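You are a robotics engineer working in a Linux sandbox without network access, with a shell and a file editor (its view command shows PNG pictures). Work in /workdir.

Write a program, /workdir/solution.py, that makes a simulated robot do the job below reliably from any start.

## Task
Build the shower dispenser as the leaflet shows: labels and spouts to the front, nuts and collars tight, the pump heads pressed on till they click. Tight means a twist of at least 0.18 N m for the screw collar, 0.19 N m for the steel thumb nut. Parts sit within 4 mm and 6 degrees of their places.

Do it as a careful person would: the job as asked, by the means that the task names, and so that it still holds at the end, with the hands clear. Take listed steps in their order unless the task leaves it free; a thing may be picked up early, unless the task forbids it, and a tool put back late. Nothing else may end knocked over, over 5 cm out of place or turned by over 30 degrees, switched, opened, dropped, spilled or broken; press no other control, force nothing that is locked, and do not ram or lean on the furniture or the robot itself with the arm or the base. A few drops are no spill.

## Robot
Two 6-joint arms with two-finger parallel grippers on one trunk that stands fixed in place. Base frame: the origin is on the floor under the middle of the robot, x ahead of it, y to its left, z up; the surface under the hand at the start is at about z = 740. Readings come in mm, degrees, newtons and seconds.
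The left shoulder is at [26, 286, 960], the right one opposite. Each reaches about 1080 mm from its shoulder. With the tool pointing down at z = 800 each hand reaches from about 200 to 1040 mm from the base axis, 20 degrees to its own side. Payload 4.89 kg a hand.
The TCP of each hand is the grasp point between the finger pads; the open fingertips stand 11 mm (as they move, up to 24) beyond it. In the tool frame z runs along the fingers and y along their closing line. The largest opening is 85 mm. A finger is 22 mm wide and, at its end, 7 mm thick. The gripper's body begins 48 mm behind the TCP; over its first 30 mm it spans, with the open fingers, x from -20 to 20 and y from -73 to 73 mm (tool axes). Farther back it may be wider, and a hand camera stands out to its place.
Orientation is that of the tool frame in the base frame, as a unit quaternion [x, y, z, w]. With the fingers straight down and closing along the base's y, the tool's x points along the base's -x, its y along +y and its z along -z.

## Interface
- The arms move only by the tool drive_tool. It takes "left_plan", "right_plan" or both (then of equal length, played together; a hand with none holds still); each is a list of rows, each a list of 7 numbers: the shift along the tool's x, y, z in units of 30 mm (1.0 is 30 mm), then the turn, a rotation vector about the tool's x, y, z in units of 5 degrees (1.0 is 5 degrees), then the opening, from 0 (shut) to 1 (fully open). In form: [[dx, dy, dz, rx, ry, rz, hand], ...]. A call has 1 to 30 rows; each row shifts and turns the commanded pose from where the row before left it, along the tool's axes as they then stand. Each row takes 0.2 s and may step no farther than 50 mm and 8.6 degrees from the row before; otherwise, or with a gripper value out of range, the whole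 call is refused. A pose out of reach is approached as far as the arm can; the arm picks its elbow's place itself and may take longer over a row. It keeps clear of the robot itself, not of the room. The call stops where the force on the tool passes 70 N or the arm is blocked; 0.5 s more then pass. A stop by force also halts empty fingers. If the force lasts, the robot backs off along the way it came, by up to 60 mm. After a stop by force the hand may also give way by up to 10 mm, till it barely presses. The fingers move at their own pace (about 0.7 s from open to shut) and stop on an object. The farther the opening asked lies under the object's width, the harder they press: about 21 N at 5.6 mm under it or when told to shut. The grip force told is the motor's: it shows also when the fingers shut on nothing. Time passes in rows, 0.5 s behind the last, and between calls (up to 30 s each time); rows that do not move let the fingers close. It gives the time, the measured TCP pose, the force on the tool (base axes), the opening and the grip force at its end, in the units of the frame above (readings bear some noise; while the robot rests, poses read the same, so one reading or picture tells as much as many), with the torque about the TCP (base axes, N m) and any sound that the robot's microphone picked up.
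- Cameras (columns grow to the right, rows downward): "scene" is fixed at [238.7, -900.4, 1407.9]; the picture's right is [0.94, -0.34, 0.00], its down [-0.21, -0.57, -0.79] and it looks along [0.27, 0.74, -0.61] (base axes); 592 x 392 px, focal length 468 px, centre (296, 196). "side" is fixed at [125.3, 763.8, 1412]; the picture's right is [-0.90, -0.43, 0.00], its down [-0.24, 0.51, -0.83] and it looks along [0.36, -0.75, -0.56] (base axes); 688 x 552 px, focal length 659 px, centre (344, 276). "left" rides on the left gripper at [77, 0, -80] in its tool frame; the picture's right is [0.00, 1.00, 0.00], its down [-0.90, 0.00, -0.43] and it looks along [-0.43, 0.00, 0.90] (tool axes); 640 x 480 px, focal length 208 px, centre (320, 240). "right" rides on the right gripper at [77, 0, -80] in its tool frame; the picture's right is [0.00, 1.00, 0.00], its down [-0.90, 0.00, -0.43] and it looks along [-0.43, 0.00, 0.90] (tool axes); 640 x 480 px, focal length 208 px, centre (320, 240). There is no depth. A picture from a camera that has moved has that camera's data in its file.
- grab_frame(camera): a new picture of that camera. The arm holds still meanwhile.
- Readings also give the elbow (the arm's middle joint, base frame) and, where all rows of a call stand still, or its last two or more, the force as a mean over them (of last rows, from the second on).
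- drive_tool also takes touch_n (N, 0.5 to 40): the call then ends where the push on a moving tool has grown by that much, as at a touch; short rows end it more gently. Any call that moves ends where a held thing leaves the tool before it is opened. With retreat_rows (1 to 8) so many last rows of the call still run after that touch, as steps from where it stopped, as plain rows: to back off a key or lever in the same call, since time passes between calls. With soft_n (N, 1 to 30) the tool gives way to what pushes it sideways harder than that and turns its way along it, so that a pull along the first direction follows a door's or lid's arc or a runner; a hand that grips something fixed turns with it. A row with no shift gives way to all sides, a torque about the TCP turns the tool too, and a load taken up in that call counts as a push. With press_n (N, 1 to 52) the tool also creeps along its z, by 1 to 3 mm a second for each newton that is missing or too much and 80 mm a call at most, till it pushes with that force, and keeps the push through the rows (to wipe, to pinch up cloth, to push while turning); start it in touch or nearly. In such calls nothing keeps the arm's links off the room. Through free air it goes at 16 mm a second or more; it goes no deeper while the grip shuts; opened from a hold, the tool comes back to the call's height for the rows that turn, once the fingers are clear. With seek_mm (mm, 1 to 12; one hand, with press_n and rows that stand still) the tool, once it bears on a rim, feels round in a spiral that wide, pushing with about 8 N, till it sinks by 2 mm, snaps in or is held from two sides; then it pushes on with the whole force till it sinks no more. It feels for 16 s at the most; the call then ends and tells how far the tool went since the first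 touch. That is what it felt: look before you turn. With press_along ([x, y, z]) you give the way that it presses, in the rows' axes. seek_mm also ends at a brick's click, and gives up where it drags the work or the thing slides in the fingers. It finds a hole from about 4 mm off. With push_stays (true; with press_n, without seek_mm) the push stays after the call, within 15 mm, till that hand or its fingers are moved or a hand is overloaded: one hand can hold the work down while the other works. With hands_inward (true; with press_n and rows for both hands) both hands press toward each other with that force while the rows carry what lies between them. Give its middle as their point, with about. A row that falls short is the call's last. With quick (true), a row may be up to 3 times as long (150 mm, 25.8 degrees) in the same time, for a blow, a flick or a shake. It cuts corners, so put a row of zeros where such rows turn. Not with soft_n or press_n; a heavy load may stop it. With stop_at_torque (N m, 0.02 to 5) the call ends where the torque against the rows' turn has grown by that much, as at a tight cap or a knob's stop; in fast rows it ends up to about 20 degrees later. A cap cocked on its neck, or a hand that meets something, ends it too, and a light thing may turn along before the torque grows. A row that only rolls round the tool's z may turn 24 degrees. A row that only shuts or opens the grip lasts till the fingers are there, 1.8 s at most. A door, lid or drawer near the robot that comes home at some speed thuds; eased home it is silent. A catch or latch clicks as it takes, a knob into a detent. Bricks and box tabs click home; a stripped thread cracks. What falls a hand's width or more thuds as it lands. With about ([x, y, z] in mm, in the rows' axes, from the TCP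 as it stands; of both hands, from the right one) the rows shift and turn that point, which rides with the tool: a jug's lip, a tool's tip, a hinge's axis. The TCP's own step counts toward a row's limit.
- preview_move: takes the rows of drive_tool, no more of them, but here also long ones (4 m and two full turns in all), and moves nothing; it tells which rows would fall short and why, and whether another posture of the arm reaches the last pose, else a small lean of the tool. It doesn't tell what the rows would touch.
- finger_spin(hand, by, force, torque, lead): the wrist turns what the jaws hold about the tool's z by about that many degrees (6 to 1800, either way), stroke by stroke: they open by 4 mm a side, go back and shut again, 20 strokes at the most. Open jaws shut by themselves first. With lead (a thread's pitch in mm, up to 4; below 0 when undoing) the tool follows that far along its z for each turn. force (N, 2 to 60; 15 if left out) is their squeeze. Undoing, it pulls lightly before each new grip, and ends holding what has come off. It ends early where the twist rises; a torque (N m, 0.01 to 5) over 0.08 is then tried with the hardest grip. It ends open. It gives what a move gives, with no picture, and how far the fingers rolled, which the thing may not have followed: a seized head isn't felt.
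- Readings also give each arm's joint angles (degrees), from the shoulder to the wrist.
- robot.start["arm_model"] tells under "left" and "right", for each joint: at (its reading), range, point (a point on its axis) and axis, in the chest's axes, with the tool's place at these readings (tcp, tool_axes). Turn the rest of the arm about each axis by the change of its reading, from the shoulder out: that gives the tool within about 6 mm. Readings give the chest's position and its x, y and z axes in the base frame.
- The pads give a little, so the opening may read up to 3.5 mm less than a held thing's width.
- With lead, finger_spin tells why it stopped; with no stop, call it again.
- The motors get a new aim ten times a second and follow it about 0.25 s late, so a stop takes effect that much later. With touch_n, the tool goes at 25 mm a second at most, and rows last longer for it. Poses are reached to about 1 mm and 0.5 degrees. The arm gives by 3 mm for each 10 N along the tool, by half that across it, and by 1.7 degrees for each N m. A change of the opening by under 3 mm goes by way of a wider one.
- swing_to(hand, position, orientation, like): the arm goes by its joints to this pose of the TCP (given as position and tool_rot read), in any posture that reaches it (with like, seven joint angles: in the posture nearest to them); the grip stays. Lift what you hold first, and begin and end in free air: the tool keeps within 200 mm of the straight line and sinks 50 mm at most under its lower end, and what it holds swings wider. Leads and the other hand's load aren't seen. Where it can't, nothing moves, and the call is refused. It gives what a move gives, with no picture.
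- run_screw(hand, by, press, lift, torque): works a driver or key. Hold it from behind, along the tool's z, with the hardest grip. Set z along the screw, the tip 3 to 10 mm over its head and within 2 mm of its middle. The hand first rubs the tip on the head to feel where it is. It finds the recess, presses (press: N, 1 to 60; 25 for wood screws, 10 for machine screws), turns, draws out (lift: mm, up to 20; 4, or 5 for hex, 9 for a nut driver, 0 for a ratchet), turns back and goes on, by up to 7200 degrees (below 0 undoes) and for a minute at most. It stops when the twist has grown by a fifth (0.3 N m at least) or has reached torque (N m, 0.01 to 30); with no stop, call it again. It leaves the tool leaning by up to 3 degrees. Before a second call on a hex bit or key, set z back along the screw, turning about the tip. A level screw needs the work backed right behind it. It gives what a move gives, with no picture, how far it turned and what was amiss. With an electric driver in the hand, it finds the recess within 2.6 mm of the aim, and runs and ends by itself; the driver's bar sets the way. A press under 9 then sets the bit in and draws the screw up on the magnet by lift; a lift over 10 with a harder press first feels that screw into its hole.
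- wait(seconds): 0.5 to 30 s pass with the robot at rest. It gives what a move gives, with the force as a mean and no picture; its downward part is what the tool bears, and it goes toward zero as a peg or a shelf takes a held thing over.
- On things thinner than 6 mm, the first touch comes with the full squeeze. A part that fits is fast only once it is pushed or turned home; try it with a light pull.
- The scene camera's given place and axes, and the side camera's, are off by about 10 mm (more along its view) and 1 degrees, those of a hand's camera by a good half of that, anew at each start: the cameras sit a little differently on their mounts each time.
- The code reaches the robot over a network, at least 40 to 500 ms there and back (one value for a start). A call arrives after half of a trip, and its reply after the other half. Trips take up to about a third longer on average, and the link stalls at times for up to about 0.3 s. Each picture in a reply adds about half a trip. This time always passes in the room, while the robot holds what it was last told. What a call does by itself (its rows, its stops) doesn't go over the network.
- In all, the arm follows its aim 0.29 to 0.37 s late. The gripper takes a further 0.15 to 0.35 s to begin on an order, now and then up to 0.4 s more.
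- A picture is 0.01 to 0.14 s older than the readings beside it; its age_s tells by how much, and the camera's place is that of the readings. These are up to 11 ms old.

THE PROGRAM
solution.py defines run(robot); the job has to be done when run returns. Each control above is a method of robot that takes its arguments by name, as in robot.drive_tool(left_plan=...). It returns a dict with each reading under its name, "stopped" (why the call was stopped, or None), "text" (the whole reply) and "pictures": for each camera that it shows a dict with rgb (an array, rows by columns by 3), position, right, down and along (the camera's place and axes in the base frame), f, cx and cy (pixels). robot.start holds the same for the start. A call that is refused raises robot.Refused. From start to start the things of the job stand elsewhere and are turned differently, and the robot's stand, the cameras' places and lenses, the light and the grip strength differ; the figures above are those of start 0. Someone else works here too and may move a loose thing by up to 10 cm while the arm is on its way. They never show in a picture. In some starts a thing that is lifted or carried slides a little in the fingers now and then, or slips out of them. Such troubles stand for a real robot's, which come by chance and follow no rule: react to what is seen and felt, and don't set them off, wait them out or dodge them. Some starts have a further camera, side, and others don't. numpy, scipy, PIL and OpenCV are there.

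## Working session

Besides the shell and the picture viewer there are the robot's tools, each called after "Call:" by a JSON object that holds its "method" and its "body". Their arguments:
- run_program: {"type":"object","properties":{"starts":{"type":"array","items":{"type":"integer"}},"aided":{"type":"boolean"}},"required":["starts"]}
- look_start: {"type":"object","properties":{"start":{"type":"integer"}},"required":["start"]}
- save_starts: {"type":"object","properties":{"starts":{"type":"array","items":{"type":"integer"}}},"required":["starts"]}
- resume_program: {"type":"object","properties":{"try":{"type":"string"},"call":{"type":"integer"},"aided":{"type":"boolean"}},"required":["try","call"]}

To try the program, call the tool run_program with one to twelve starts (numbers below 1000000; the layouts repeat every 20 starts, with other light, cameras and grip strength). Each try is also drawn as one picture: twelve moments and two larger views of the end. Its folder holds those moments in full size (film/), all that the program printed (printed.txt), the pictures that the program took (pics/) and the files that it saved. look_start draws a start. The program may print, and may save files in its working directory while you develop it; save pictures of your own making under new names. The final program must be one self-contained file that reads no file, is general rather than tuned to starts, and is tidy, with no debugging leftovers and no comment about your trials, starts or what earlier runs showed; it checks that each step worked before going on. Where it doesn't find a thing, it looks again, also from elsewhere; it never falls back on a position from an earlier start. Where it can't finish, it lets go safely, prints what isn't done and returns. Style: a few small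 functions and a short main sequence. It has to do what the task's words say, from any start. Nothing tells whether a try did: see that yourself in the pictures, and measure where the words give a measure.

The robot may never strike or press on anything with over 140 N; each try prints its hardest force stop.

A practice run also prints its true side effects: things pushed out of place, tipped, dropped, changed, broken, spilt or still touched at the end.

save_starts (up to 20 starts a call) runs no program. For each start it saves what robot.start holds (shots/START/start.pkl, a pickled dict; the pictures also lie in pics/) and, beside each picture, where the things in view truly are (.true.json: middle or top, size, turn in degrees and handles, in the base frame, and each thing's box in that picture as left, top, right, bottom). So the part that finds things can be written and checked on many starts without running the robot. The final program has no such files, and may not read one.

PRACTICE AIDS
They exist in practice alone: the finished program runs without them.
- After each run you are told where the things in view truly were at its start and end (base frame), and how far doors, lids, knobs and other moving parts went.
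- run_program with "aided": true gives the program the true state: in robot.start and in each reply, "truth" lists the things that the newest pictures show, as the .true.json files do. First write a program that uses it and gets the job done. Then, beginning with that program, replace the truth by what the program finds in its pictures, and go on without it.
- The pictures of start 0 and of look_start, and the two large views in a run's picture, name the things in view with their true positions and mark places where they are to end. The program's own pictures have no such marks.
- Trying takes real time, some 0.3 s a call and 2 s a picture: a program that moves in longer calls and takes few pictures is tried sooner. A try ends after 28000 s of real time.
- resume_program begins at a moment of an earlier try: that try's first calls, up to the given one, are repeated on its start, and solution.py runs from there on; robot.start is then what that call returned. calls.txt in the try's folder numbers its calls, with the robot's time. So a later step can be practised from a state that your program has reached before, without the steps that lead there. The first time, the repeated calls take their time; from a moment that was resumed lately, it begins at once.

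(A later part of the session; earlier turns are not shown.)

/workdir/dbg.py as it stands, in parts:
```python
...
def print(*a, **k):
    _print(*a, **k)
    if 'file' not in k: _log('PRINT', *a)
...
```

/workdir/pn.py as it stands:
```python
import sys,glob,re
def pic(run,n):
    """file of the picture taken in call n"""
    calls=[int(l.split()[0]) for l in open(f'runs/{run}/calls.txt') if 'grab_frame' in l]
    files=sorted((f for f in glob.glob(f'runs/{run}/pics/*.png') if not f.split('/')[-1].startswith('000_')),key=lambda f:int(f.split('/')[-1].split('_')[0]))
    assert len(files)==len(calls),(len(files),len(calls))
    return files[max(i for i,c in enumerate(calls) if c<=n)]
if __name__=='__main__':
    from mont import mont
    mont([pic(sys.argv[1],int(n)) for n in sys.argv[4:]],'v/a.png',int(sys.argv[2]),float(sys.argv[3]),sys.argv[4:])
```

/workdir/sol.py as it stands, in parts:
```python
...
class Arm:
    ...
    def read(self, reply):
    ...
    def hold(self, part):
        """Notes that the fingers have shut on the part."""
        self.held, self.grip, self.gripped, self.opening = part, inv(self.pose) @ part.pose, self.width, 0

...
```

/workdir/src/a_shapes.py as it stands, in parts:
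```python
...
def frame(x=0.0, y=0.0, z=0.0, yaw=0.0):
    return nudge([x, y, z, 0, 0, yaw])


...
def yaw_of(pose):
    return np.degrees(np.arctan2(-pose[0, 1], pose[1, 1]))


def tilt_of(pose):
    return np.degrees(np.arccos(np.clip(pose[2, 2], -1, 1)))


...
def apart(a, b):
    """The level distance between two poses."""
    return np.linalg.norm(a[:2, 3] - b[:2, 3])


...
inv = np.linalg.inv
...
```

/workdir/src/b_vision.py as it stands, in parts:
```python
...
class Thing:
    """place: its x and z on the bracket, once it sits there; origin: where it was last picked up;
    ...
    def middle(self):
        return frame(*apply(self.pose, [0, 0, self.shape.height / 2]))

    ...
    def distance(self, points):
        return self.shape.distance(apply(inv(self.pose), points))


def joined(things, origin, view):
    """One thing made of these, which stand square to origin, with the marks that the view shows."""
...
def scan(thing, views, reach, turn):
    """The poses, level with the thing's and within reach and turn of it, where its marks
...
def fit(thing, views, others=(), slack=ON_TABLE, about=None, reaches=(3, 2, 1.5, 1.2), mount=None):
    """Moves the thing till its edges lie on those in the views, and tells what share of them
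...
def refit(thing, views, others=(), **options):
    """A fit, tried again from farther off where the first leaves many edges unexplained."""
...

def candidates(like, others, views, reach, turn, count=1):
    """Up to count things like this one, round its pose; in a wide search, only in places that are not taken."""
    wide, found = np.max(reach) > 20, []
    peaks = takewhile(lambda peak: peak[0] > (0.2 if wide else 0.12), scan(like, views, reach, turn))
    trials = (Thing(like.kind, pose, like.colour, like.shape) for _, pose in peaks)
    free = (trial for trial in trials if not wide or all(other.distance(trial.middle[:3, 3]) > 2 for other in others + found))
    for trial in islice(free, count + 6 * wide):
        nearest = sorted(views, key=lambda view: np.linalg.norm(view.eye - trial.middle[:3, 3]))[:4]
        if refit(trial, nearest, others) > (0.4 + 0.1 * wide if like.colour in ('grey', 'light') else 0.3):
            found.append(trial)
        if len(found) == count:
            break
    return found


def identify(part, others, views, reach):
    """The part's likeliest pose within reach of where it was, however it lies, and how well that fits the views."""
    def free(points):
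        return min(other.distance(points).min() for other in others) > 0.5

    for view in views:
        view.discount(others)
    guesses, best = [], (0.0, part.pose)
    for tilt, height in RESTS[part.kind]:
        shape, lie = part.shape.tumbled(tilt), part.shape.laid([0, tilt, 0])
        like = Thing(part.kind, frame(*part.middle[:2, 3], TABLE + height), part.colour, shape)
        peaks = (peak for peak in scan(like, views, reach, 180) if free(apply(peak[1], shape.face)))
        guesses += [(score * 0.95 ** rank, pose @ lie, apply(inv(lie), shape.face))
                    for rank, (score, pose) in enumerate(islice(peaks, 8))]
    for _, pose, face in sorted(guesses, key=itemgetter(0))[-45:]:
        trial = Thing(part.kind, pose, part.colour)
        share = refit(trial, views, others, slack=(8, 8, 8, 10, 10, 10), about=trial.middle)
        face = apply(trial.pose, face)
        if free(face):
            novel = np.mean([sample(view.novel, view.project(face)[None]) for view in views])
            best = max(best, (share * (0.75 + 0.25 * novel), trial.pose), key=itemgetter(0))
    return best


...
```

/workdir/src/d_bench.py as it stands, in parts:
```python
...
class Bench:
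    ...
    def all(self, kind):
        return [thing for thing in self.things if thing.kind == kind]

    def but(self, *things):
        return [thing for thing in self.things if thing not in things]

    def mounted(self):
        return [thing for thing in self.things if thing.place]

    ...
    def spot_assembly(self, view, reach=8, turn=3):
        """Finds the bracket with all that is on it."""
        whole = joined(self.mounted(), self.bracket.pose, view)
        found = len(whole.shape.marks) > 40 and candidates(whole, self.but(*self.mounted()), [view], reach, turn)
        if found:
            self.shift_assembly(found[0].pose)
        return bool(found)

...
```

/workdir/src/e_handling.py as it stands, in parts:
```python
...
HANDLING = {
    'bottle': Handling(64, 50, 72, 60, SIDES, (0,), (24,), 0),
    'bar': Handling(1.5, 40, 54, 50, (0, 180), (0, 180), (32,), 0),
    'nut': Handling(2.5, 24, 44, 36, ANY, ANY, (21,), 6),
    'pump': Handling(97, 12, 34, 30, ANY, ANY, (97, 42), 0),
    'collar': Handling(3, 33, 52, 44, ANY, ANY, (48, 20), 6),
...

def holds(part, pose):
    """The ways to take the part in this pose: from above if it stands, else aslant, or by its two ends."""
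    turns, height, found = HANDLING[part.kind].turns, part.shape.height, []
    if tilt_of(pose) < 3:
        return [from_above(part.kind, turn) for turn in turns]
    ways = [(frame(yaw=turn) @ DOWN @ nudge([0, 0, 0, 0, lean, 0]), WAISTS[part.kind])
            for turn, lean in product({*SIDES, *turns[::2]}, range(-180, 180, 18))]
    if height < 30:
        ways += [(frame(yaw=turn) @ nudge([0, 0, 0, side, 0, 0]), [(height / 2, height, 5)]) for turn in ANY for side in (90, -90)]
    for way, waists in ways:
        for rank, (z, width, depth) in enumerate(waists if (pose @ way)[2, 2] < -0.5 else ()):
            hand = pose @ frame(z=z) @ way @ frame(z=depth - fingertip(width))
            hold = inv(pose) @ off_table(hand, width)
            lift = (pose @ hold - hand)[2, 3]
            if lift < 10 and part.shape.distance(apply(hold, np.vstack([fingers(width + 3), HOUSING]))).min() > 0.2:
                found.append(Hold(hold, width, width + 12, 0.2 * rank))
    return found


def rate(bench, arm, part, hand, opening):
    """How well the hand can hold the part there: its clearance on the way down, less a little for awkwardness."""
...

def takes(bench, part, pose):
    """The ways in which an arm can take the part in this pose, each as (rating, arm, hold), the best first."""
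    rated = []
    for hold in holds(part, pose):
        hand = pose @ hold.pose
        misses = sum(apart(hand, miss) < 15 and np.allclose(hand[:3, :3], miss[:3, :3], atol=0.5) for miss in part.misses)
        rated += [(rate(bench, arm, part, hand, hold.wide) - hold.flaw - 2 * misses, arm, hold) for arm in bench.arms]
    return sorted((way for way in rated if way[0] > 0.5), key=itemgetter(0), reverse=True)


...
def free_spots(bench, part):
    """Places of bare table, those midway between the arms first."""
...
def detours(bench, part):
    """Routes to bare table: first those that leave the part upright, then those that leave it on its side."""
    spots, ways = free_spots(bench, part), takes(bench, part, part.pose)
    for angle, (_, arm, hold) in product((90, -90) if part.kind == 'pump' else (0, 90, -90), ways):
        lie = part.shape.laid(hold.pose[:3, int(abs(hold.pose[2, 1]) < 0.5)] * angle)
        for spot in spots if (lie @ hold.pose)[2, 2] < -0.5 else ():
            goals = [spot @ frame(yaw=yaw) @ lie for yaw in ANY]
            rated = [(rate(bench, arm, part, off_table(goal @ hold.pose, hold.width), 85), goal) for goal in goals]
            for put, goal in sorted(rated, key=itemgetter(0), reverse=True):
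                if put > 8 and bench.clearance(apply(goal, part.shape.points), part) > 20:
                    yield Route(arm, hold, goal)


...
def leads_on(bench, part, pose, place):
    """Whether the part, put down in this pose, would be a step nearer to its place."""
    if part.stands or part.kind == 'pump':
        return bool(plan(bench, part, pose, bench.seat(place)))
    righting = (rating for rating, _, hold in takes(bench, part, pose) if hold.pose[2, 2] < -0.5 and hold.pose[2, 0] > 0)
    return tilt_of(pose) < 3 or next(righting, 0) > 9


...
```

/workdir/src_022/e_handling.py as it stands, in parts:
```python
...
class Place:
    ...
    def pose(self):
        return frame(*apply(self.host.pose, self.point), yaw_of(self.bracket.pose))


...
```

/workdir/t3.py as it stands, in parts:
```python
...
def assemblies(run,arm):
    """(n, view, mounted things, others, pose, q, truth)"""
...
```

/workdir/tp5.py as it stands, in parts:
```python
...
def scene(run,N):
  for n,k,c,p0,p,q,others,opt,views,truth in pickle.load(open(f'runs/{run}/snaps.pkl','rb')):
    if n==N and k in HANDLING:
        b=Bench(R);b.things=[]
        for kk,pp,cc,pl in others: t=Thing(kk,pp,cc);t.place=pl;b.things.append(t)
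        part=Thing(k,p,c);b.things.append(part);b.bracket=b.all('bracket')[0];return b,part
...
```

```bash
cd /workdir && export OMP_NUM_THREADS=1 OPENBLAS_NUM_THREADS=1; cat > t4.py <<'EOF'
from t3 import *
rng=np.random.default_rng(0);F=[];T=[]
for spec in sys.argv[1:]:
    run,arm=spec.split(':');A=assemblies(run,arm)
    for n,v,m,M,O,p,q,truth in A:
        for k in range(7):
            a=rng.uniform(0,2*np.pi) if k>2 else np.pi*k;r=rng.uniform(15,100) if k else 0
            d=p@frame(r*np.cos(a),r*np.sin(a),0,rng.normal()*(3 if k>2 else 0))@inv(p)
            MM=[Thing(t.kind,d@t.pose,t.colour) for t in M]
            w=joined(MM,d@p,v)
            if len(w.shape.marks)<=40: continue
            sc,w.pose=next(scan(w,[v],8,3));q=refit(w,[v],O)
            (T if apart(w.pose,p)<3 else F).append((round(sc,2),round(q,2),len(M),round(r),k,len(w.shape.marks)))
print('true',sorted(T,key=lambda t:t[0]*t[1])[:6],min(T))
print('false',len(F),sorted(F,key=lambda t:-t[0]*t[1])[:12], sorted(F,key=lambda t:-t[1])[:6])
EOF
python t4.py 031_start215:right 030_start208:right 031_start216:left & python t4.py 031_start217:right 031_start219:left 031_start214:left; wait
```

```text
true [(0.16, np.float64(0.33), 12, 20, 3, 346), (0.3, np.float64(0.36), 8, 18, 3, 403), (0.25, np.float64(0.44), 8, 17, 4, 435), (0.31, np.float64(0.43), 1, 23, 6, 107), (0.29, np.float64(0.51), 12, 16, 4, 472), (0.51, np.float64(0.37), 4, 0, 0, 241)] (0.16, np.float64(0.33), 12, 20, 3, 346)
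false 252 [(0.45, np.float64(0.62), 1, 16, 2, 106), (0.37, np.float64(0.55), 1, 84, 2, 109), (0.42, np.float64(0.48), 5, 81, 2, 390), (0.4, np.float64(0.44), 1, 51, 6, 106), (0.37, np.float64(0.46), 1, 15, 5, 106), (0.37, np.float64(0.46), 5, 88, 2, 348), (0.41, np.float64(0.41), 1, 83, 2, 106), (0.43, np.float64(0.39), 1, 75, 1, 106), (0.39, np.float64(0.43), 1, 62, 2, 106), (0.44, np.float64(0.37), 1, 73, 2, 106), (0.38, np.float64(0.42), 6, 76, 5, 390), (0.41, np.float64(0.38), 5, 81, 2, 392)] [(0.45, np.float64(0.62), 1, 16, 2, 106), (0.37, np.float64(0.55), 1, 84, 2, 109), (0.42, np.float64(0.48), 5, 81, 2, 390), (0.29, np.float64(0.47), 14, 70, 2, 367), (0.37, np.float64(0.46), 1, 15, 5, 106), (0.37, np.float64(0.46), 5, 88, 2, 348)]
true [(0.23, np.float64(0.34), 7, 17, 2, 437), (0.24, np.float64(0.4), 8, 18, 3, 433), (0.19, np.float64(0.51), 8, 18, 1, 485), (0.25, np.float64(0.42), 8, 17, 4, 423), (0.32, np.float64(0.37), 11, 15, 5, 471), (0.42, np.float64(0.3), 10, 16, 4, 474)] (0.19, np.float64(0.51), 8, 18, 1, 485)
false 315 [(0.62, np.float64(0.45), 6, 76, 1, 183), (0.62, np.float64(0.42), 3, 70, 2, 226), (0.44, np.float64(0.53), 1, 16, 2, 106), (0.52, np.float64(0.33), 10, 84, 2, 342), (0.44, np.float64(0.36), 5, 88, 1, 387), (0.34, np.float64(0.46), 14, 73, 2, 297), (0.36, np.float64(0.43), 6, 17, 3, 315), (0.32, np.float64(0.48), 1, 76, 5, 89), (0.42, np.float64(0.36), 1, 34, 6, 107), (0.45, np.float64(0.32), 1, 74, 2, 106), (0.43, np.float64(0.33), 6, 99, 1, 174), (0.4, np.float64(0.35), 8, 75, 1, 493)] [(0.44, np.float64(0.53), 1, 16, 2, 106), (0.19, np.float64(0.48), 1, 91, 2, 87), (0.32, np.float64(0.48), 1, 76, 5, 89), (0.34, np.float64(0.46), 14, 73, 2, 297), (0.62, np.float64(0.45), 6, 76, 1, 183), (0.36, np.float64(0.43), 6, 17, 3, 315)]
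```

```bash
cd /workdir && cat runs/02[5-9]*/log.txt runs/03*/log.txt | grep "spot_assembly r8" | awk '{print $7, $9, $5}' | sort -n | awk '{a[NR]=$0} END{print NR; for(i=1;i<=40;i++) printf "%s; ", a[i]}'; echo; grep -c "spot_assembly r120" runs/0[23]*/log.txt | grep -v ":0"; grep "spot_assembly r120" runs/0[23]*/log.txt | cut -c1-170 | head; echo; cat runs/02[5-9]*/log.txt runs/03*/log.txt | grep -E "spot [a-z]+ r12 False" | awk '{print $4,$8,$10,$14,$15,$16}' | awk '{print}' | head -70 | column -c 200
```

```text
983
0.31 0.29 False; 0.44 0.36 False; 0.46 0.51 True; 0.46 0.53 True; 0.46 0.56 True; 0.46 0.59 True; 0.46 0.69 True; 0.48 0.5 True; 0.48 0.5 True; 0.48 0.56 True; 0.48 0.59 True; 0.48 0.6 True; 0.48 0.63 True; 0.48 0.65 True; 0.49 0.39 False; 0.49 0.4 True; 0.49 0.52 True; 0.49 0.53 True; 0.49 0.53 True; 0.49 0.55 True; 0.49 0.67 True; 0.49 0.67 True; 0.5 0.48 True; 0.5 0.48 True; 0.5 0.49 True; 0.5 0.51 True; 0.5 0.55 True; 0.5 0.56 True; 0.5 0.58 True; 0.5 0.65 True; 0.5 0.65 True; 0.5 0.67 True; 0.51 0.45 True; 0.51 0.52 True; 0.51 0.56 True; 0.51 0.57 True; 0.51 0.57 True; 0.51 0.57 True; 0.51 0.59 True; 0.51 0.6 True; 
runs/023_start105/log.txt:4
runs/023_start109/log.txt:4
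runs/024_start125/log.txt:1
runs/025_start145/log.txt:2
runs/023_start105/log.txt:[396 #221] spot_assembly r120 True sc 0.66 q 0.64 (642.6,147.6,740.0 y89.0 t0.0) err[-0.4, -0.4, -0.2] Tyaw 89.0 Ttilt 0
runs/023_start105/log.txt:[445 #249] spot_assembly r120 True sc 0.68 q 0.65 (647.4,147.7,740.0 y89.3 t0.0) err[-0.6, -0.3, -0.2] Tyaw 89.0 Ttilt 0
runs/023_start105/log.txt:[544 #310] spot_assembly r120 True sc 0.66 q 0.67 (651.4,147.7,740.0 y89.2 t0.0) err[-0.6, -0.2, -0.2] Tyaw 89.0 Ttilt 0
runs/023_start105/log.txt:[585 #337] spot_assembly r120 True sc 0.66 q 0.67 (654.7,147.6,740.0 y89.0 t0.0) err[-0.3, -0.3, -0.2] Tyaw 89.0 Ttilt 0
runs/023_start109/log.txt:[591 #353] spot_assembly r120 True sc 0.64 q 0.65 (606.4,-41.3,740.0 y-87.0 t0.0) err[-0.6, -1.2, -0.3] Tyaw -87.0 Ttilt 0
runs/023_start109/log.txt:[679 #414] spot_assembly r120 True sc 0.63 q 0.62 (607.1,-41.1,740.0 y-87.1 t0.0) err[0.1, -1.0, -0.3] Tyaw -87.0 Ttilt 0
runs/023_start109/log.txt:[757 #466] spot_assembly r120 True sc 0.63 q 0.66 (607.4,-41.5,740.0 y-87.0 t0.0) err[-0.6, -1.4, -0.3] Tyaw -87.0 Ttilt 0
runs/023_start109/log.txt:[838 #521] spot_assembly r120 True sc 0.63 q 0.67 (608.1,-40.9,740.0 y-87.1 t0.0) err[-0.9, -0.8, -0.3] Tyaw -87.0 Ttilt 0
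runs/024_start125/log.txt:[143 #58] spot_assembly r120 True sc 0.68 q 0.8 (639.5,147.0,740.0 y90.2 t0.0) err[-0.5, 0.0, -0.2] Tyaw 90.0 Ttilt 0
runs/025_start145/log.txt:[134 #59] spot_assembly r120 True sc 0.69 q 0.81 (643.0,147.4,740.0 y90.0 t0.0) err[0.0, 0.4, -0.2] Tyaw 90.0 Ttilt 0
bash: column: command not found
```

```bash
cd /workdir && python - <<'EOF'
def sub(f,a,b):
    s=open(f).read(); assert s.count(a)==1,(f,a,s.count(a)); open(f,'w').write(s.replace(a,b))
v='src/b_vision.py'; e='src/e_handling.py'
s=open(v).read(); i=s.index('def candidates('); j=s.index('def identify(')
s=s[:i]+'''def candidates(like, others, views, reach, turn, count=1, faint=0.15):
    """Up to count things like this one, round its pose; in a wide search, only in places that are not taken.
    Where a thing shows but faintly in the scan, more of its edges have to fit."""
    wide, found = np.max(reach) > 20, []
    share = 0.5 if wide and like.colour in ('grey', 'light') else 0.3
    peaks = takewhile(lambda peak: peak[0] > (0.2 if wide else 0.02), scan(like, views, reach, turn))
    trials = ((score, Thing(like.kind, pose, like.colour, like.shape)) for score, pose in peaks)
    free = ((score, trial) for score, trial in trials
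            if not wide or all(other.distance(trial.middle[:3, 3]) > 2 for other in others + found))
    for score, trial in islice(free, count + 6 * wide):
        nearest = sorted(views, key=lambda view: np.linalg.norm(view.eye - trial.middle[:3, 3]))[:4]
        if refit(trial, nearest, others) > share + 3 * max(0, faint - score):
            found.append(trial)
        if len(found) == count:
            break
    return found


'''+s[j:]
open(v,'w').write(s)
sub('src/d_bench.py',"""        found = len(whole.shape.marks) > 40 and candidates(whole, self.but(*self.mounted()), [view], reach, turn)
""","""        others = self.but(*self.mounted())
        found = len(whole.shape.marks) > 40 and candidates(whole, others, [view], reach, turn, faint=0.45)
""")
sub(e,'''def holds(part, pose):
    """The ways to take the part in this pose: from above if it stands, else aslant, or by its two ends."""
    turns, height, found = HANDLING[part.kind].turns, part.shape.height, []
    if tilt_of(pose) < 3:
''','''def holds(part, pose, aslant):
    """The ways to take the part in this pose: from above if it stands, else aslant, or by its two ends."""
    turns, height, found = HANDLING[part.kind].turns, part.shape.height, []
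    if tilt_of(pose) < 3 and not aslant:
''')
sub(e,"def takes(bench, part, pose):","def takes(bench, part, pose, aslant=False):")
sub(e,"for hold in holds(part, pose):","for hold in holds(part, pose, aslant):")
sub(e,"spots, ways = free_spots(bench, part), takes(bench, part, part.pose)","spots, ways = free_spots(bench, part), takes(bench, part, part.pose, aslant=True)")
EOF
./build.sh; export OMP_NUM_THREADS=1 OPENBLAS_NUM_THREADS=1; cat > t1.py <<'EOF'
from tp5 import *
b,part=scene('031_start219',268);p=part.pose
t0=time.time()
for r,arm,h in takes(b,part,p,True)[:12]: print(round(r,1),h.width,h.pose[:3,3].round(),h.pose[:3,2].round(1),h.pose[:3,1].round(1),d(arm,p@h.pose))
for i,rt in enumerate(islice(detours(b,part),100)):
    if leads_on(b,part,rt.goal,(137,101)):
        print(f" || #{i} w{rt.hold.width} {rate(b,rt.arm,part,p@rt.hold.pose,rt.hold.wide):.1f} {d(rt.arm,p@rt.hold.pose)} -> {d(rt.arm,rt.goal@rt.hold.pose)} lands {rt.goal[:2,3].round()} y{yaw_of(rt.goal):.0f} t{tilt_of(rt.goal):.0f}");break
print(time.time()-t0)
EOF
python t1.py; grep -E "grasp .*t180.0\) w" runs/03[01]*/log.txt | wc -l
```

```text
11.7 24 [ 3.  5. 27.] [-0.2 -0.3 -1. ] [ 0.9 -0.5  0. ] l tilt18 cam-0.3 cl+0.0 tw-40 sp270
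11.6 24 [ 9. -5. 27.] [-0.5  0.3 -0.8] [0.5 0.9 0. ] l tilt36 cam+0.6 cl+0.0 tw37 sp201
11.6 24 [ 5.  9. 27.] [-0.3 -0.5 -0.8] [ 0.9 -0.5  0. ] l tilt36 cam-0.6 cl+0.0 tw-41 sp214
11.6 24 [ 5.  3. 27.] [-0.3 -0.2 -1. ] [ 0.5 -0.9  0. ] l tilt18 cam-0.3 cl+0.0 tw-73 sp298
11.5 24 [ 3.  6. 30.] [-0.2 -0.3 -1. ] [ 0.9 -0.5  0. ] l tilt18 cam-0.3 cl+0.0 tw-40 sp269
11.5 24 [11.  0. 27.] [-0.6 -0.  -0.8] [-0.  1.  0.] l tilt36 cam+0.6 cl+0.0 tw65 sp286
11.4 24 [ 6.  0. 27.] [-0.3  0.  -1. ] [-0. -1.  0.] l tilt18 cam-0.3 cl+0.0 tw-105 sp294
11.4 24 [11. -6. 27.] [-0.5  0.3 -0.8] [0.5 0.9 0. ] l tilt36 cam+0.6 cl+0.0 tw37 sp200
11.4 24 [ 9.  5. 27.] [-0.5 -0.3 -0.8] [ 0.5 -0.9  0. ] l tilt36 cam-0.6 cl+0.0 tw-79 sp265
11.4 24 [ 6. 11. 27.] [-0.3 -0.5 -0.8] [ 0.9 -0.5  0. ] l tilt36 cam-0.6 cl+0.0 tw-42 sp213
11.4 24 [ 3.  5. 27.] [-0.2 -0.3 -1. ] [-0.9  0.5  0. ] r tilt18 cam+0.3 cl+0.0 tw90 sp89
11.4 24 [ 3.  5. 27.] [-0.2 -0.3 -1. ] [ 0.9 -0.5  0. ] r tilt18 cam-0.3 cl+0.0 tw-90 sp89
 || #0 w24 11.7 l tilt18 cam-0.3 cl+0.0 tw-40 sp270 -> l tilt18 cam-0.3 cl+0.0 tw16 sp113 lands [484. 180.] y120 t0
11.963869333267212
368
```

Call:
{"method": "run_program", "body": {"starts": [210,219,207,200,230,239,227,225,235,231], "aided": true}}

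```text
start 210: the program ran to its end; ended at 1463 s after 630 calls; force stops 0; side effects: none; picture: runs/032_start210/film.png
truly, at the start (base frame, mm): dispenser bracket middle [687.0, -61.0, 799.0], turned -88.0 degrees; orange shampoo bottle middle [503.0, 539.0, 796.0], turned -87.0 degrees; pump middle [599.0, -140.0, 809.0], turned -90.0 degrees; cream conditioner bottle middle [600.0, 169.0, 796.0], turned 169.0 degrees; pump middle [599.0, -200.0, 809.0], turned -90.0 degrees; green body wash bottle middle [654.0, 567.0, 796.0], turned -74.0 degrees; pump middle [599.0, -260.0, 809.0], turned -90.0 degrees; lock bar middle [464.0, 100.0, 756.0], turned -90.0 degrees; screw collar middle [569.0, -84.0, 749.0], turned -114.0 degrees; pump head middle [487.0, 310.0, 750.0], turned 138.0 degrees; screw collar middle [496.0, -165.0, 749.0], turned -120.0 degrees; pump head middle [581.0, 266.0, 750.0], turned -110.0 degrees; screw collar middle [419.0, -230.0, 749.0], turned -103.0 degrees; pump head middle [463.0, 465.0, 750.0], turned -90.0 degrees; steel thumb nut middle [644.0, 335.0, 747.0], turned -117.0 degrees; steel thumb nut middle [641.0, 410.0, 747.0], turned -76.0 degrees
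truly, at the end (base frame, mm): dispenser bracket middle [687.0, -61.0, 799.0], turned -89.0 degrees; orange shampoo bottle middle [684.0, 16.0, 804.0], turned -88.0 degrees; pump middle [687.0, -139.0, 830.0], turned -94.0 degrees; cream conditioner bottle middle [686.0, -61.0, 804.0], turned -88.0 degrees; pump middle [684.0, 17.0, 830.0], turned -76.0 degrees; green body wash bottle middle [687.0, -139.0, 804.0], turned -87.0 degrees; pump middle [686.0, -62.0, 830.0], turned -78.0 degrees; lock bar middle [686.0, -62.0, 837.0], turned -88.0 degrees; screw collar middle [687.0, -139.0, 857.0], turned -95.0 degrees; pump head middle [674.0, -62.0, 891.0], turned -90.0 degrees; screw collar middle [686.0, -61.0, 857.0], turned -120.0 degrees; pump head middle [675.0, -139.0, 891.0], turned -88.0 degrees; screw collar middle [684.0, 16.0, 857.0], turned -100.0 degrees; pump head middle [672.0, 16.0, 891.0], turned -89.0 degrees; steel thumb nut middle [689.0, -198.0, 848.0], turned -174.0 degrees; steel thumb nut middle [682.0, 76.0, 848.0], turned -140.0 degrees
The dispenser is built.

start 219: the program ran to its end; ended at 1475 s after 714 calls; force stops 0; side effects: none; picture: runs/032_start219/film.png
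truly, at the start (base frame, mm): dispenser bracket middle [631.0, -35.0, 799.0], turned -91.0 degrees; orange shampoo bottle middle [742.0, 152.0, 796.0], turned 20.0 degrees; pump middle [649.0, -240.0, 809.0], turned -90.0 degrees; cream conditioner bottle middle [834.0, 354.0, 796.0], turned -37.0 degrees; pump middle [649.0, -300.0, 809.0], turned -90.0 degrees; green body wash bottle middle [747.0, 278.0, 796.0], turned -59.0 degrees; pump middle [649.0, -360.0, 809.0], turned -90.0 degrees; lock bar middle [514.0, 0.0, 756.0], turned -90.0 degrees; screw collar middle [470.0, -223.0, 749.0], turned -120.0 degrees; pump head middle [536.0, 227.0, 750.0], turned -87.0 degrees; screw collar middle [460.0, -303.0, 749.0], turned -85.0 degrees; pump head middle [638.0, 246.0, 750.0], turned -137.0 degrees; screw collar middle [584.0, -331.0, 749.0], turned -79.0 degrees; pump head middle [547.0, 430.0, 750.0], turned -99.0 degrees; steel thumb nut middle [631.0, 163.0, 747.0], turned -78.0 degrees; steel thumb nut middle [636.0, 323.0, 747.0], turned -76.0 degrees
truly, at the end (base frame, mm): dispenser bracket middle [630.0, -35.0, 799.0], turned -91.0 degrees; orange shampoo bottle middle [629.0, 43.0, 804.0], turned -92.0 degrees; pump middle [628.0, -35.0, 830.0], turned -62.0 degrees; cream conditioner bottle middle [628.0, -36.0, 804.0], turned -91.0 degrees; pump middle [629.0, 43.0, 830.0], turned -68.0 degrees; green body wash bottle middle [627.0, -113.0, 804.0], turned -90.0 degrees; pump middle [627.0, -113.0, 830.0], turned -64.0 degrees; lock bar middle [628.0, -34.0, 837.0], turned -91.0 degrees; screw collar middle [628.0, -36.0, 857.0], turned -121.0 degrees; pump head middle [618.0, 43.0, 891.0], turned -92.0 degrees; screw collar middle [629.0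, 43.0, 857.0], turned -74.0 degrees; pump head middle [616.0, -35.0, 891.0], turned -91.0 degrees; screw collar middle [627.0, -113.0, 857.0], turned -64.0 degrees; pump head middle [615.0, -113.0, 891.0], turned -91.0 degrees; steel thumb nut middle [627.0, -172.0, 848.0], turned -81.0 degrees; steel thumb nut middle [630.0, 102.0, 848.0], turned -126.0 degrees
The dispenser is built.

start 207: the program ran to its end; ended at 1470 s after 695 calls; force stops 0; side effects: none; picture: runs/032_start207/film.png
truly, at the start (base frame, mm): dispenser bracket middle [632.0, 12.0, 799.0], turned -94.0 degrees; orange shampoo bottle middle [594.0, 547.0, 796.0], turned -34.0 degrees; pump middle [649.0, -190.0, 809.0], turned -90.0 degrees; cream conditioner bottle middle [665.0, 227.0, 796.0], turned -126.0 degrees; pump middle [649.0, -250.0, 809.0], turned -90.0 degrees; green body wash bottle middle [758.0, 183.0, 796.0], turned 146.0 degrees; pump middle [649.0, -310.0, 809.0], turned -90.0 degrees; lock bar middle [514.0, 50.0, 756.0], turned -90.0 degrees; screw collar middle [491.0, -182.0, 749.0], turned -89.0 degrees; pump head middle [481.0, 244.0, 750.0], turned -90.0 degrees; screw collar middle [544.0, -260.0, 749.0], turned -115.0 degrees; pump head middle [592.0, 319.0, 750.0], turned -69.0 degrees; screw collar middle [464.0, -351.0, 749.0], turned -79.0 degrees; pump head middle [479.0, 357.0, 750.0], turned -85.0 degrees; steel thumb nut middle [666.0, 311.0, 747.0], turned -67.0 degrees; steel thumb nut middle [683.0, 418.0, 747.0], turned -104.0 degrees
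truly, at the end (base frame, mm): dispenser bracket middle [631.0, 12.0, 799.0], turned -94.0 degrees; orange shampoo bottle middle [635.0, 90.0, 804.0], turned -93.0 degrees; pump middle [624.0, -66.0, 830.0], turned -67.0 degrees; cream conditioner bottle middle [630.0, 12.0, 804.0], turned -92.0 degrees; pump middle [635.0, 90.0, 830.0], turned -66.0 degrees; green body wash bottle middle [625.0, -66.0, 804.0], turned -95.0 degrees; pump middle [630.0, 12.0, 830.0], turned -64.0 degrees; lock bar middle [629.0, 12.0, 837.0], turned -94.0 degrees; screw collar middle [630.0, 12.0, 857.0], turned -92.0 degrees; pump head middle [618.0, 13.0, 891.0], turned -94.0 degrees; screw collar middle [635.0, 90.0, 857.0], turned -103.0 degrees; pump head middle [624.0, 91.0, 891.0], turned -94.0 degrees; screw collar middle [625.0, -66.0, 857.0], turned -66.0 degrees; pump head middle [612.0, -65.0, 891.0], turned -94.0 degrees; steel thumb nut middle [620.0, -124.0, 848.0], turned -132.0 degrees; steel thumb nut middle [638.0, 149.0, 848.0], turned -172.0 degrees
The dispenser is built.

start 200: the program ran to its end; ended at 2428 s after 943 calls; force stops 0; side effects: none; picture: runs/032_start200/film.png
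truly, at the start (base frame, mm): dispenser bracket middle [574.0, -75.0, 799.0], turned -100.0 degrees; orange shampoo bottle middle [486.0, 412.0, 796.0], turned -27.0 degrees; pump middle [599.0, -340.0, 809.0], turned -90.0 degrees; cream conditioner bottle middle [714.0, 253.0, 796.0], turned 126.0 degrees; pump middle [599.0, -400.0, 809.0], turned -90.0 degrees; green body wash bottle middle [837.0, 77.0, 796.0], turned 8.0 degrees; pump middle [599.0, -460.0, 809.0], turned -90.0 degrees; lock bar middle [464.0, -100.0, 756.0], turned -90.0 degrees; screw collar middle [422.0, -319.0, 749.0], turned -62.0 degrees; pump head middle [427.0, 135.0, 750.0], turned -89.0 degrees; screw collar middle [544.0, -436.0, 749.0], turned -85.0 degrees; pump head middle [476.0, 184.0, 750.0], turned -110.0 degrees; screw collar middle [457.0, -501.0, 749.0], turned -122.0 degrees; pump head middle [496.0, 255.0, 750.0], turned -75.0 degrees; steel thumb nut middle [524.0, 130.0, 747.0], turned -73.0 degrees; steel thumb nut middle [557.0, 234.0, 747.0], turned 7.0 degrees
truly, at the end (base frame, mm): dispenser bracket middle [574.0, -75.0, 799.0], turned -100.0 degrees; orange shampoo bottle middle [585.0, 2.0, 804.0], turned -98.0 degrees; pump middle [572.0, -75.0, 830.0], turned -51.0 degrees; cream conditioner bottle middle [572.0, -75.0, 804.0], turned -99.0 degrees; pump middle [586.0, 2.0, 830.0], turned -59.0 degrees; green body wash bottle middle [559.0, -152.0, 804.0], turned -98.0 degrees; pump middle [559.0, -151.0, 830.0], turned -51.0 degrees; lock bar middle [571.0, -74.0, 837.0], turned -100.0 degrees; screw collar middle [585.0, 2.0, 857.0], turned -40.0 degrees; pump head middle [565.0, -65.0, 891.0], turned -145.0 degrees; screw collar middle [559.0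, -152.0, 857.0], turned -70.0 degrees; pump head middle [547.0, -149.0, 891.0], turned -100.0 degrees; screw collar middle [572.0, -75.0, 857.0], turned -72.0 degrees; pump head middle [574.0, 4.0, 891.0], turned -100.0 degrees; steel thumb nut middle [595.0, 60.0, 848.0], turned -116.0 degrees; steel thumb nut middle [549.0, -210.0, 848.0], turned -48.0 degrees
Trouble: the bottle has left the fingers.
Trouble: the fingers have missed the bottle.
Trouble: the head has left the fingers.
Trouble: the fingers have missed the head.
Trouble: the head has left the fingers.
The dispenser is built.

start 230: the program ran to its end; ended at 1576 s after 680 calls; force stops 0; side effects: none; picture: runs/032_start230/film.png
truly, at the start (base frame, mm): dispenser bracket middle [687.0, -61.0, 799.0], turned -88.0 degrees; orange shampoo bottle middle [503.0, 539.0, 796.0], turned -87.0 degrees; pump middle [599.0, -140.0, 809.0], turned -90.0 degrees; cream conditioner bottle middle [600.0, 169.0, 796.0], turned 169.0 degrees; pump middle [599.0, -200.0, 809.0], turned -90.0 degrees; green body wash bottle middle [654.0, 567.0, 796.0], turned -74.0 degrees; pump middle [599.0, -260.0, 809.0], turned -90.0 degrees; lock bar middle [464.0, 100.0, 756.0], turned -90.0 degrees; screw collar middle [569.0, -84.0, 749.0], turned -114.0 degrees; pump head middle [487.0, 310.0, 750.0], turned 138.0 degrees; screw collar middle [496.0, -165.0, 749.0], turned -120.0 degrees; pump head middle [581.0, 266.0, 750.0], turned -110.0 degrees; screw collar middle [419.0, -230.0, 749.0], turned -103.0 degrees; pump head middle [463.0, 465.0, 750.0], turned -90.0 degrees; steel thumb nut middle [644.0, 335.0, 747.0], turned -117.0 degrees; steel thumb nut middle [641.0, 410.0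, 747.0], turned -76.0 degrees
truly, at the end (base frame, mm): dispenser bracket middle [688.0, -61.0, 799.0], turned -88.0 degrees; orange shampoo bottle middle [684.0, 17.0, 804.0], turned -88.0 degrees; pump middle [688.0, -138.0, 830.0], turned -88.0 degrees; cream conditioner bottle middle [685.0, -60.0, 804.0], turned -89.0 degrees; pump middle [683.0, 17.0, 830.0], turned -76.0 degrees; green body wash bottle middle [688.0, -139.0, 804.0], turned -87.0 degrees; pump middle [686.0, -61.0, 830.0], turned -75.0 degrees; lock bar middle [686.0, -62.0, 837.0], turned -88.0 degrees; screw collar middle [688.0, -139.0, 857.0], turned -92.0 degrees; pump head middle [674.0, -61.0, 891.0], turned -89.0 degrees; screw collar middle [685.0, -60.0, 857.0], turned -120.0 degrees; pump head middle [676.0, -139.0, 891.0], turned -88.0 degrees; screw collar middle [684.0, 17.0, 857.0], turned -88.0 degrees; pump head middle [672.0, 17.0, 891.0], turned -89.0 degrees; steel thumb nut middle [689.0, -198.0, 848.0], turned -171.0 degrees; steel thumb nut middle [682.0, 76.0, 848.0], turned -128.0 degrees
Trouble: the bottle has left the fingers.
The dispenser is built.

start 239: the program ran to its end; ended at 1639 s after 713 calls; force stops 0; side effects: none; picture: runs/032_start239/film.png
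truly, at the start (base frame, mm): dispenser bracket middle [631.0, -35.0, 799.0], turned -91.0 degrees; orange shampoo bottle middle [742.0, 152.0, 796.0], turned 20.0 degrees; pump middle [649.0, -240.0, 809.0], turned -90.0 degrees; cream conditioner bottle middle [834.0, 354.0, 796.0], turned -37.0 degrees; pump middle [649.0, -300.0, 809.0], turned -90.0 degrees; green body wash bottle middle [747.0, 278.0, 796.0], turned -59.0 degrees; pump middle [649.0, -360.0, 809.0], turned -90.0 degrees; lock bar middle [514.0, 0.0, 756.0], turned -90.0 degrees; screw collar middle [470.0, -223.0, 749.0], turned -120.0 degrees; pump head middle [536.0, 227.0, 750.0], turned -87.0 degrees; screw collar middle [460.0, -303.0, 749.0], turned -85.0 degrees; pump head middle [638.0, 246.0, 750.0], turned -137.0 degrees; screw collar middle [584.0, -331.0, 749.0], turned -79.0 degrees; pump head middle [547.0, 430.0, 750.0], turned -99.0 degrees; steel thumb nut middle [631.0, 163.0, 747.0], turned -78.0 degrees; steel thumb nut middle [636.0, 323.0, 747.0], turned -76.0 degrees
truly, at the end (base frame, mm): dispenser bracket middle [631.0, -35.0, 799.0], turned -91.0 degrees; orange shampoo bottle middle [630.0, 43.0, 804.0], turned -90.0 degrees; pump middle [629.0, -35.0, 830.0], turned -65.0 degrees; cream conditioner bottle middle [629.0, -35.0, 804.0], turned -90.0 degrees; pump middle [631.0, 42.0, 830.0], turned -63.0 degrees; green body wash bottle middle [629.0, -113.0, 804.0], turned -91.0 degrees; pump middle [628.0, -113.0, 830.0], turned -77.0 degrees; lock bar middle [629.0, -36.0, 837.0], turned -91.0 degrees; screw collar middle [629.0, -35.0, 857.0], turned -108.0 degrees; pump head middle [616.0, -113.0, 891.0], turned -92.0 degrees; screw collar middle [630.0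, 43.0, 857.0], turned -63.0 degrees; pump head middle [619.0, 43.0, 891.0], turned -91.0 degrees; screw collar middle [629.0, -113.0, 857.0], turned -66.0 degrees; pump head middle [617.0, -35.0, 891.0], turned -91.0 degrees; steel thumb nut middle [627.0, -172.0, 848.0], turned -84.0 degrees; steel thumb nut middle [631.0, 102.0, 848.0], turned -117.0 degrees
Trouble: the collar has moved.
The dispenser is built.

start 227: the program ran to its end; ended at 1386 s after 661 calls; force stops 0; side effects: none; picture: runs/032_start227/film.png
truly, at the start (base frame, mm): dispenser bracket middle [632.0, 12.0, 799.0], turned -94.0 degrees; orange shampoo bottle middle [594.0, 547.0, 796.0], turned -34.0 degrees; pump middle [649.0, -190.0, 809.0], turned -90.0 degrees; cream conditioner bottle middle [665.0, 227.0, 796.0], turned -126.0 degrees; pump middle [649.0, -250.0, 809.0], turned -90.0 degrees; green body wash bottle middle [758.0, 183.0, 796.0], turned 146.0 degrees; pump middle [649.0, -310.0, 809.0], turned -90.0 degrees; lock bar middle [514.0, 50.0, 756.0], turned -90.0 degrees; screw collar middle [491.0, -182.0, 749.0], turned -89.0 degrees; pump head middle [481.0, 244.0, 750.0], turned -90.0 degrees; screw collar middle [544.0, -260.0, 749.0], turned -115.0 degrees; pump head middle [592.0, 319.0, 750.0], turned -69.0 degrees; screw collar middle [464.0, -351.0, 749.0], turned -79.0 degrees; pump head middle [479.0, 357.0, 750.0], turned -85.0 degrees; steel thumb nut middle [666.0, 311.0, 747.0], turned -67.0 degrees; steel thumb nut middle [683.0, 418.0, 747.0], turned -104.0 degrees
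truly, at the end (base frame, mm): dispenser bracket middle [632.0, 12.0, 799.0], turned -94.0 degrees; orange shampoo bottle middle [635.0, 91.0, 804.0], turned -95.0 degrees; pump middle [624.0, -64.0, 830.0], turned -71.0 degrees; cream conditioner bottle middle [630.0, 13.0, 804.0], turned -93.0 degrees; pump middle [635.0, 90.0, 830.0], turned -66.0 degrees; green body wash bottle middle [624.0, -64.0, 804.0], turned -94.0 degrees; pump middle [629.0, 12.0, 830.0], turned -65.0 degrees; lock bar middle [629.0, 13.0, 837.0], turned -94.0 degrees; screw collar middle [630.0, 13.0, 857.0], turned -93.0 degrees; pump head middle [612.0, -63.0, 891.0], turned -94.0 degrees; screw collar middle [635.0, 91.0, 857.0], turned -99.0 degrees; pump head middle [623.0, 91.0, 891.0], turned -94.0 degrees; screw collar middle [624.0, -64.0, 857.0], turned -51.0 degrees; pump head middle [617.0, 13.0, 891.0], turned -94.0 degrees; steel thumb nut middle [621.0, -124.0, 848.0], turned -132.0 degrees; steel thumb nut middle [638.0, 149.0, 848.0], turned -160.0 degrees
The dispenser is built.

start 225: the program ran to its end; ended at 1648 s after 722 calls; force stops 0; side effects: none; picture: runs/032_start225/film.png
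truly, at the start (base frame, mm): dispenser bracket middle [631.0, 147.0, 799.0], turned 90.0 degrees; orange shampoo bottle middle [754.0, 522.0, 796.0], turned -159.0 degrees; pump middle [699.0, -140.0, 809.0], turned -90.0 degrees; cream conditioner bottle middle [737.0, 180.0, 796.0], turned 177.0 degrees; pump middle [699.0, -200.0, 809.0], turned -90.0 degrees; green body wash bottle middle [939.0, 285.0, 796.0], turned -1.0 degrees; pump middle [699.0, -260.0, 809.0], turned -90.0 degrees; lock bar middle [564.0, 100.0, 756.0], turned -90.0 degrees; screw collar middle [552.0, -114.0, 749.0], turned -3.0 degrees; pump head middle [628.0, 349.0, 750.0], turned -96.0 degrees; screw collar middle [633.0, -58.0, 749.0], turned -112.0 degrees; pump head middle [526.0, 295.0, 750.0], turned -58.0 degrees; screw collar middle [552.0, -326.0, 749.0], turned 78.0 degrees; pump head middle [671.0, 487.0, 750.0], turned -112.0 degrees; steel thumb nut middle [743.0, 348.0, 747.0], turned -33.0 degrees; steel thumb nut middle [681.0, 426.0, 747.0], turned -117.0 degrees
truly, at the end (base frame, mm): dispenser bracket middle [664.0, 147.0, 799.0], turned 90.0 degrees; orange shampoo bottle middle [666.0, 69.0, 804.0], turned 89.0 degrees; pump middle [666.0, 69.0, 830.0], turned -84.0 degrees; cream conditioner bottle middle [666.0, 147.0, 804.0], turned 92.0 degrees; pump middle [666.0, 224.0, 830.0], turned -111.0 degrees; green body wash bottle middle [666.0, 224.0, 804.0], turned 91.0 degrees; pump middle [666.0, 147.0, 830.0], turned -67.0 degrees; lock bar middle [665.0, 147.0, 837.0], turned -90.0 degrees; screw collar middle [666.0, 224.0, 857.0], turned 1.0 degrees; pump head middle [678.0, 68.0, 891.0], turned 89.0 degrees; screw collar middle [666.0, 69.0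, 857.0], turned -83.0 degrees; pump head middle [678.0, 224.0, 891.0], turned 91.0 degrees; screw collar middle [666.0, 147.0, 857.0], turned 93.0 degrees; pump head middle [678.0, 147.0, 891.0], turned 90.0 degrees; steel thumb nut middle [666.0, 10.0, 848.0], turned -93.0 degrees; steel thumb nut middle [665.0, 284.0, 848.0], turned 169.0 degrees
Trouble: the fingers have missed the head.
The dispenser is built.

start 235: the program ran to its end; ended at 2569 s after 920 calls; force stops 0; side effects: none; picture: runs/032_start235/film.png
truly, at the start (base frame, mm): dispenser bracket middle [587.0, -43.0, 799.0], turned 96.0 degrees; orange shampoo bottle middle [629.0, 443.0, 796.0], turned -154.0 degrees; pump middle [599.0, -240.0, 809.0], turned -90.0 degrees; cream conditioner bottle middle [838.0, 220.0, 796.0], turned 27.0 degrees; pump middle [599.0, -300.0, 809.0], turned -90.0 degrees; green body wash bottle middle [545.0, 476.0, 796.0], turned -179.0 degrees; pump middle [599.0, -360.0, 809.0], turned -90.0 degrees; lock bar middle [464.0, 0.0, 756.0], turned -90.0 degrees; screw collar middle [403.0, -221.0, 749.0], turned -85.0 degrees; pump head middle [588.0, 211.0, 750.0], turned -60.0 degrees; screw collar middle [473.0, -283.0, 749.0], turned 7.0 degrees; pump head middle [445.0, 279.0, 750.0], turned -77.0 degrees; screw collar middle [424.0, -381.0, 749.0], turned -68.0 degrees; pump head middle [503.0, 421.0, 750.0], turned -93.0 degrees; steel thumb nut middle [518.0, 220.0, 747.0], turned -73.0 degrees; steel thumb nut middle [571.0, 376.0, 747.0], turned -106.0 degrees
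truly, at the end (base frame, mm): dispenser bracket middle [587.0, -43.0, 799.0], turned 96.0 degrees; orange shampoo bottle middle [597.0, -120.0, 804.0], turned 98.0 degrees; pump middle [590.0, -43.0, 830.0], turned -68.0 degrees; cream conditioner bottle middle [589.0, -43.0, 804.0], turned 98.0 degrees; pump middle [581.0, 35.0, 830.0], turned -58.0 degrees; green body wash bottle middle [581.0, 35.0, 804.0], turned 96.0 degrees; pump middle [598.0, -120.0, 830.0], turned -56.0 degrees; lock bar middle [588.0, -44.0, 837.0], turned -84.0 degrees; screw collar middle [589.0, -43.0, 857.0], turned -88.0 degrees; pump head middle [609.0, -119.0, 891.0], turned 97.0 degrees; screw collar middle [597.0, -120.0, 857.0], turned 15.0 degrees; pump head middle [592.0, 36.0, 891.0], turned 97.0 degrees; screw collar middle [581.0, 35.0, 857.0], turned -31.0 degrees; pump head middle [601.0, -41.0, 891.0], turned 97.0 degrees; steel thumb nut middle [574.0, 93.0, 848.0], turned -104.0 degrees; steel thumb nut middle [604.0, -179.0, 848.0], turned -180.0 degrees
Trouble: the bottle has moved.
Trouble: the bottle has moved.
Trouble: the bottle has moved.
Trouble: the bottle has moved.
The dispenser is built.

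start 231: the program ran to its end; ended at 2029 s after 816 calls; force stops 0; side effects: none; picture: runs/032_start231/film.png
truly, at the start (base frame, mm): dispenser bracket middle [788.0, 58.0, 799.0], turned 84.0 degrees; orange shampoo bottle middle [719.0, 423.0, 796.0], turned 59.0 degrees; pump middle [749.0, -240.0, 809.0], turned -90.0 degrees; cream conditioner bottle middle [884.0, 355.0, 796.0], turned 138.0 degrees; pump middle [749.0, -300.0, 809.0], turned -90.0 degrees; green body wash bottle middle [768.0, 304.0, 796.0], turned 12.0 degrees; pump middle [749.0, -360.0, 809.0], turned -90.0 degrees; lock bar middle [614.0, 0.0, 756.0], turned -90.0 degrees; screw collar middle [673.0, -112.0, 749.0], turned -81.0 degrees; pump head middle [688.0, 164.0, 750.0], turned 178.0 degrees; screw collar middle [559.0, -282.0, 749.0], turned 149.0 degrees; pump head middle [570.0, 227.0, 750.0], turned -118.0 degrees; screw collar middle [664.0, -308.0, 749.0], turned -51.0 degrees; pump head middle [694.0, 345.0, 750.0], turned -100.0 degrees; steel thumb nut middle [667.0, 287.0, 747.0], turned -92.0 degrees; steel thumb nut middle [794.0, 380.0, 747.0], turned -113.0 degrees
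truly, at the end (base frame, mm): dispenser bracket middle [789.0, 58.0, 799.0], turned 84.0 degrees; orange shampoo bottle middle [782.0, -20.0, 804.0], turned 85.0 degrees; pump middle [791.0, 57.0, 830.0], turned -72.0 degrees; cream conditioner bottle middle [791.0, 57.0, 804.0], turned 84.0 degrees; pump middle [800.0, 134.0, 830.0], turned -79.0 degrees; green body wash bottle middle [800.0, 134.0, 804.0], turned 85.0 degrees; pump middle [783.0, -20.0, 830.0], turned -53.0 degrees; lock bar middle [791.0, 56.0, 837.0], turned -96.0 degrees; screw collar middle [782.0, -20.0, 857.0], turned -82.0 degrees; pump head middle [795.0, -21.0, 891.0], turned 84.0 degrees; screw collar middle [800.0, 134.0, 857.0], turned 170.0 degrees; pump head middle [812.0, 133.0, 891.0], turned 85.0 degrees; screw collar middle [791.0, 57.0, 857.0], turned -36.0 degrees; pump head middle [803.0, 55.0, 891.0], turned 83.0 degrees; steel thumb nut middle [805.0, 194.0, 848.0], turned -123.0 degrees; steel thumb nut middle [775.0, -79.0, 848.0], turned -164.0 degrees
Trouble: the bottle has left the fingers.
The dispenser is built.
```

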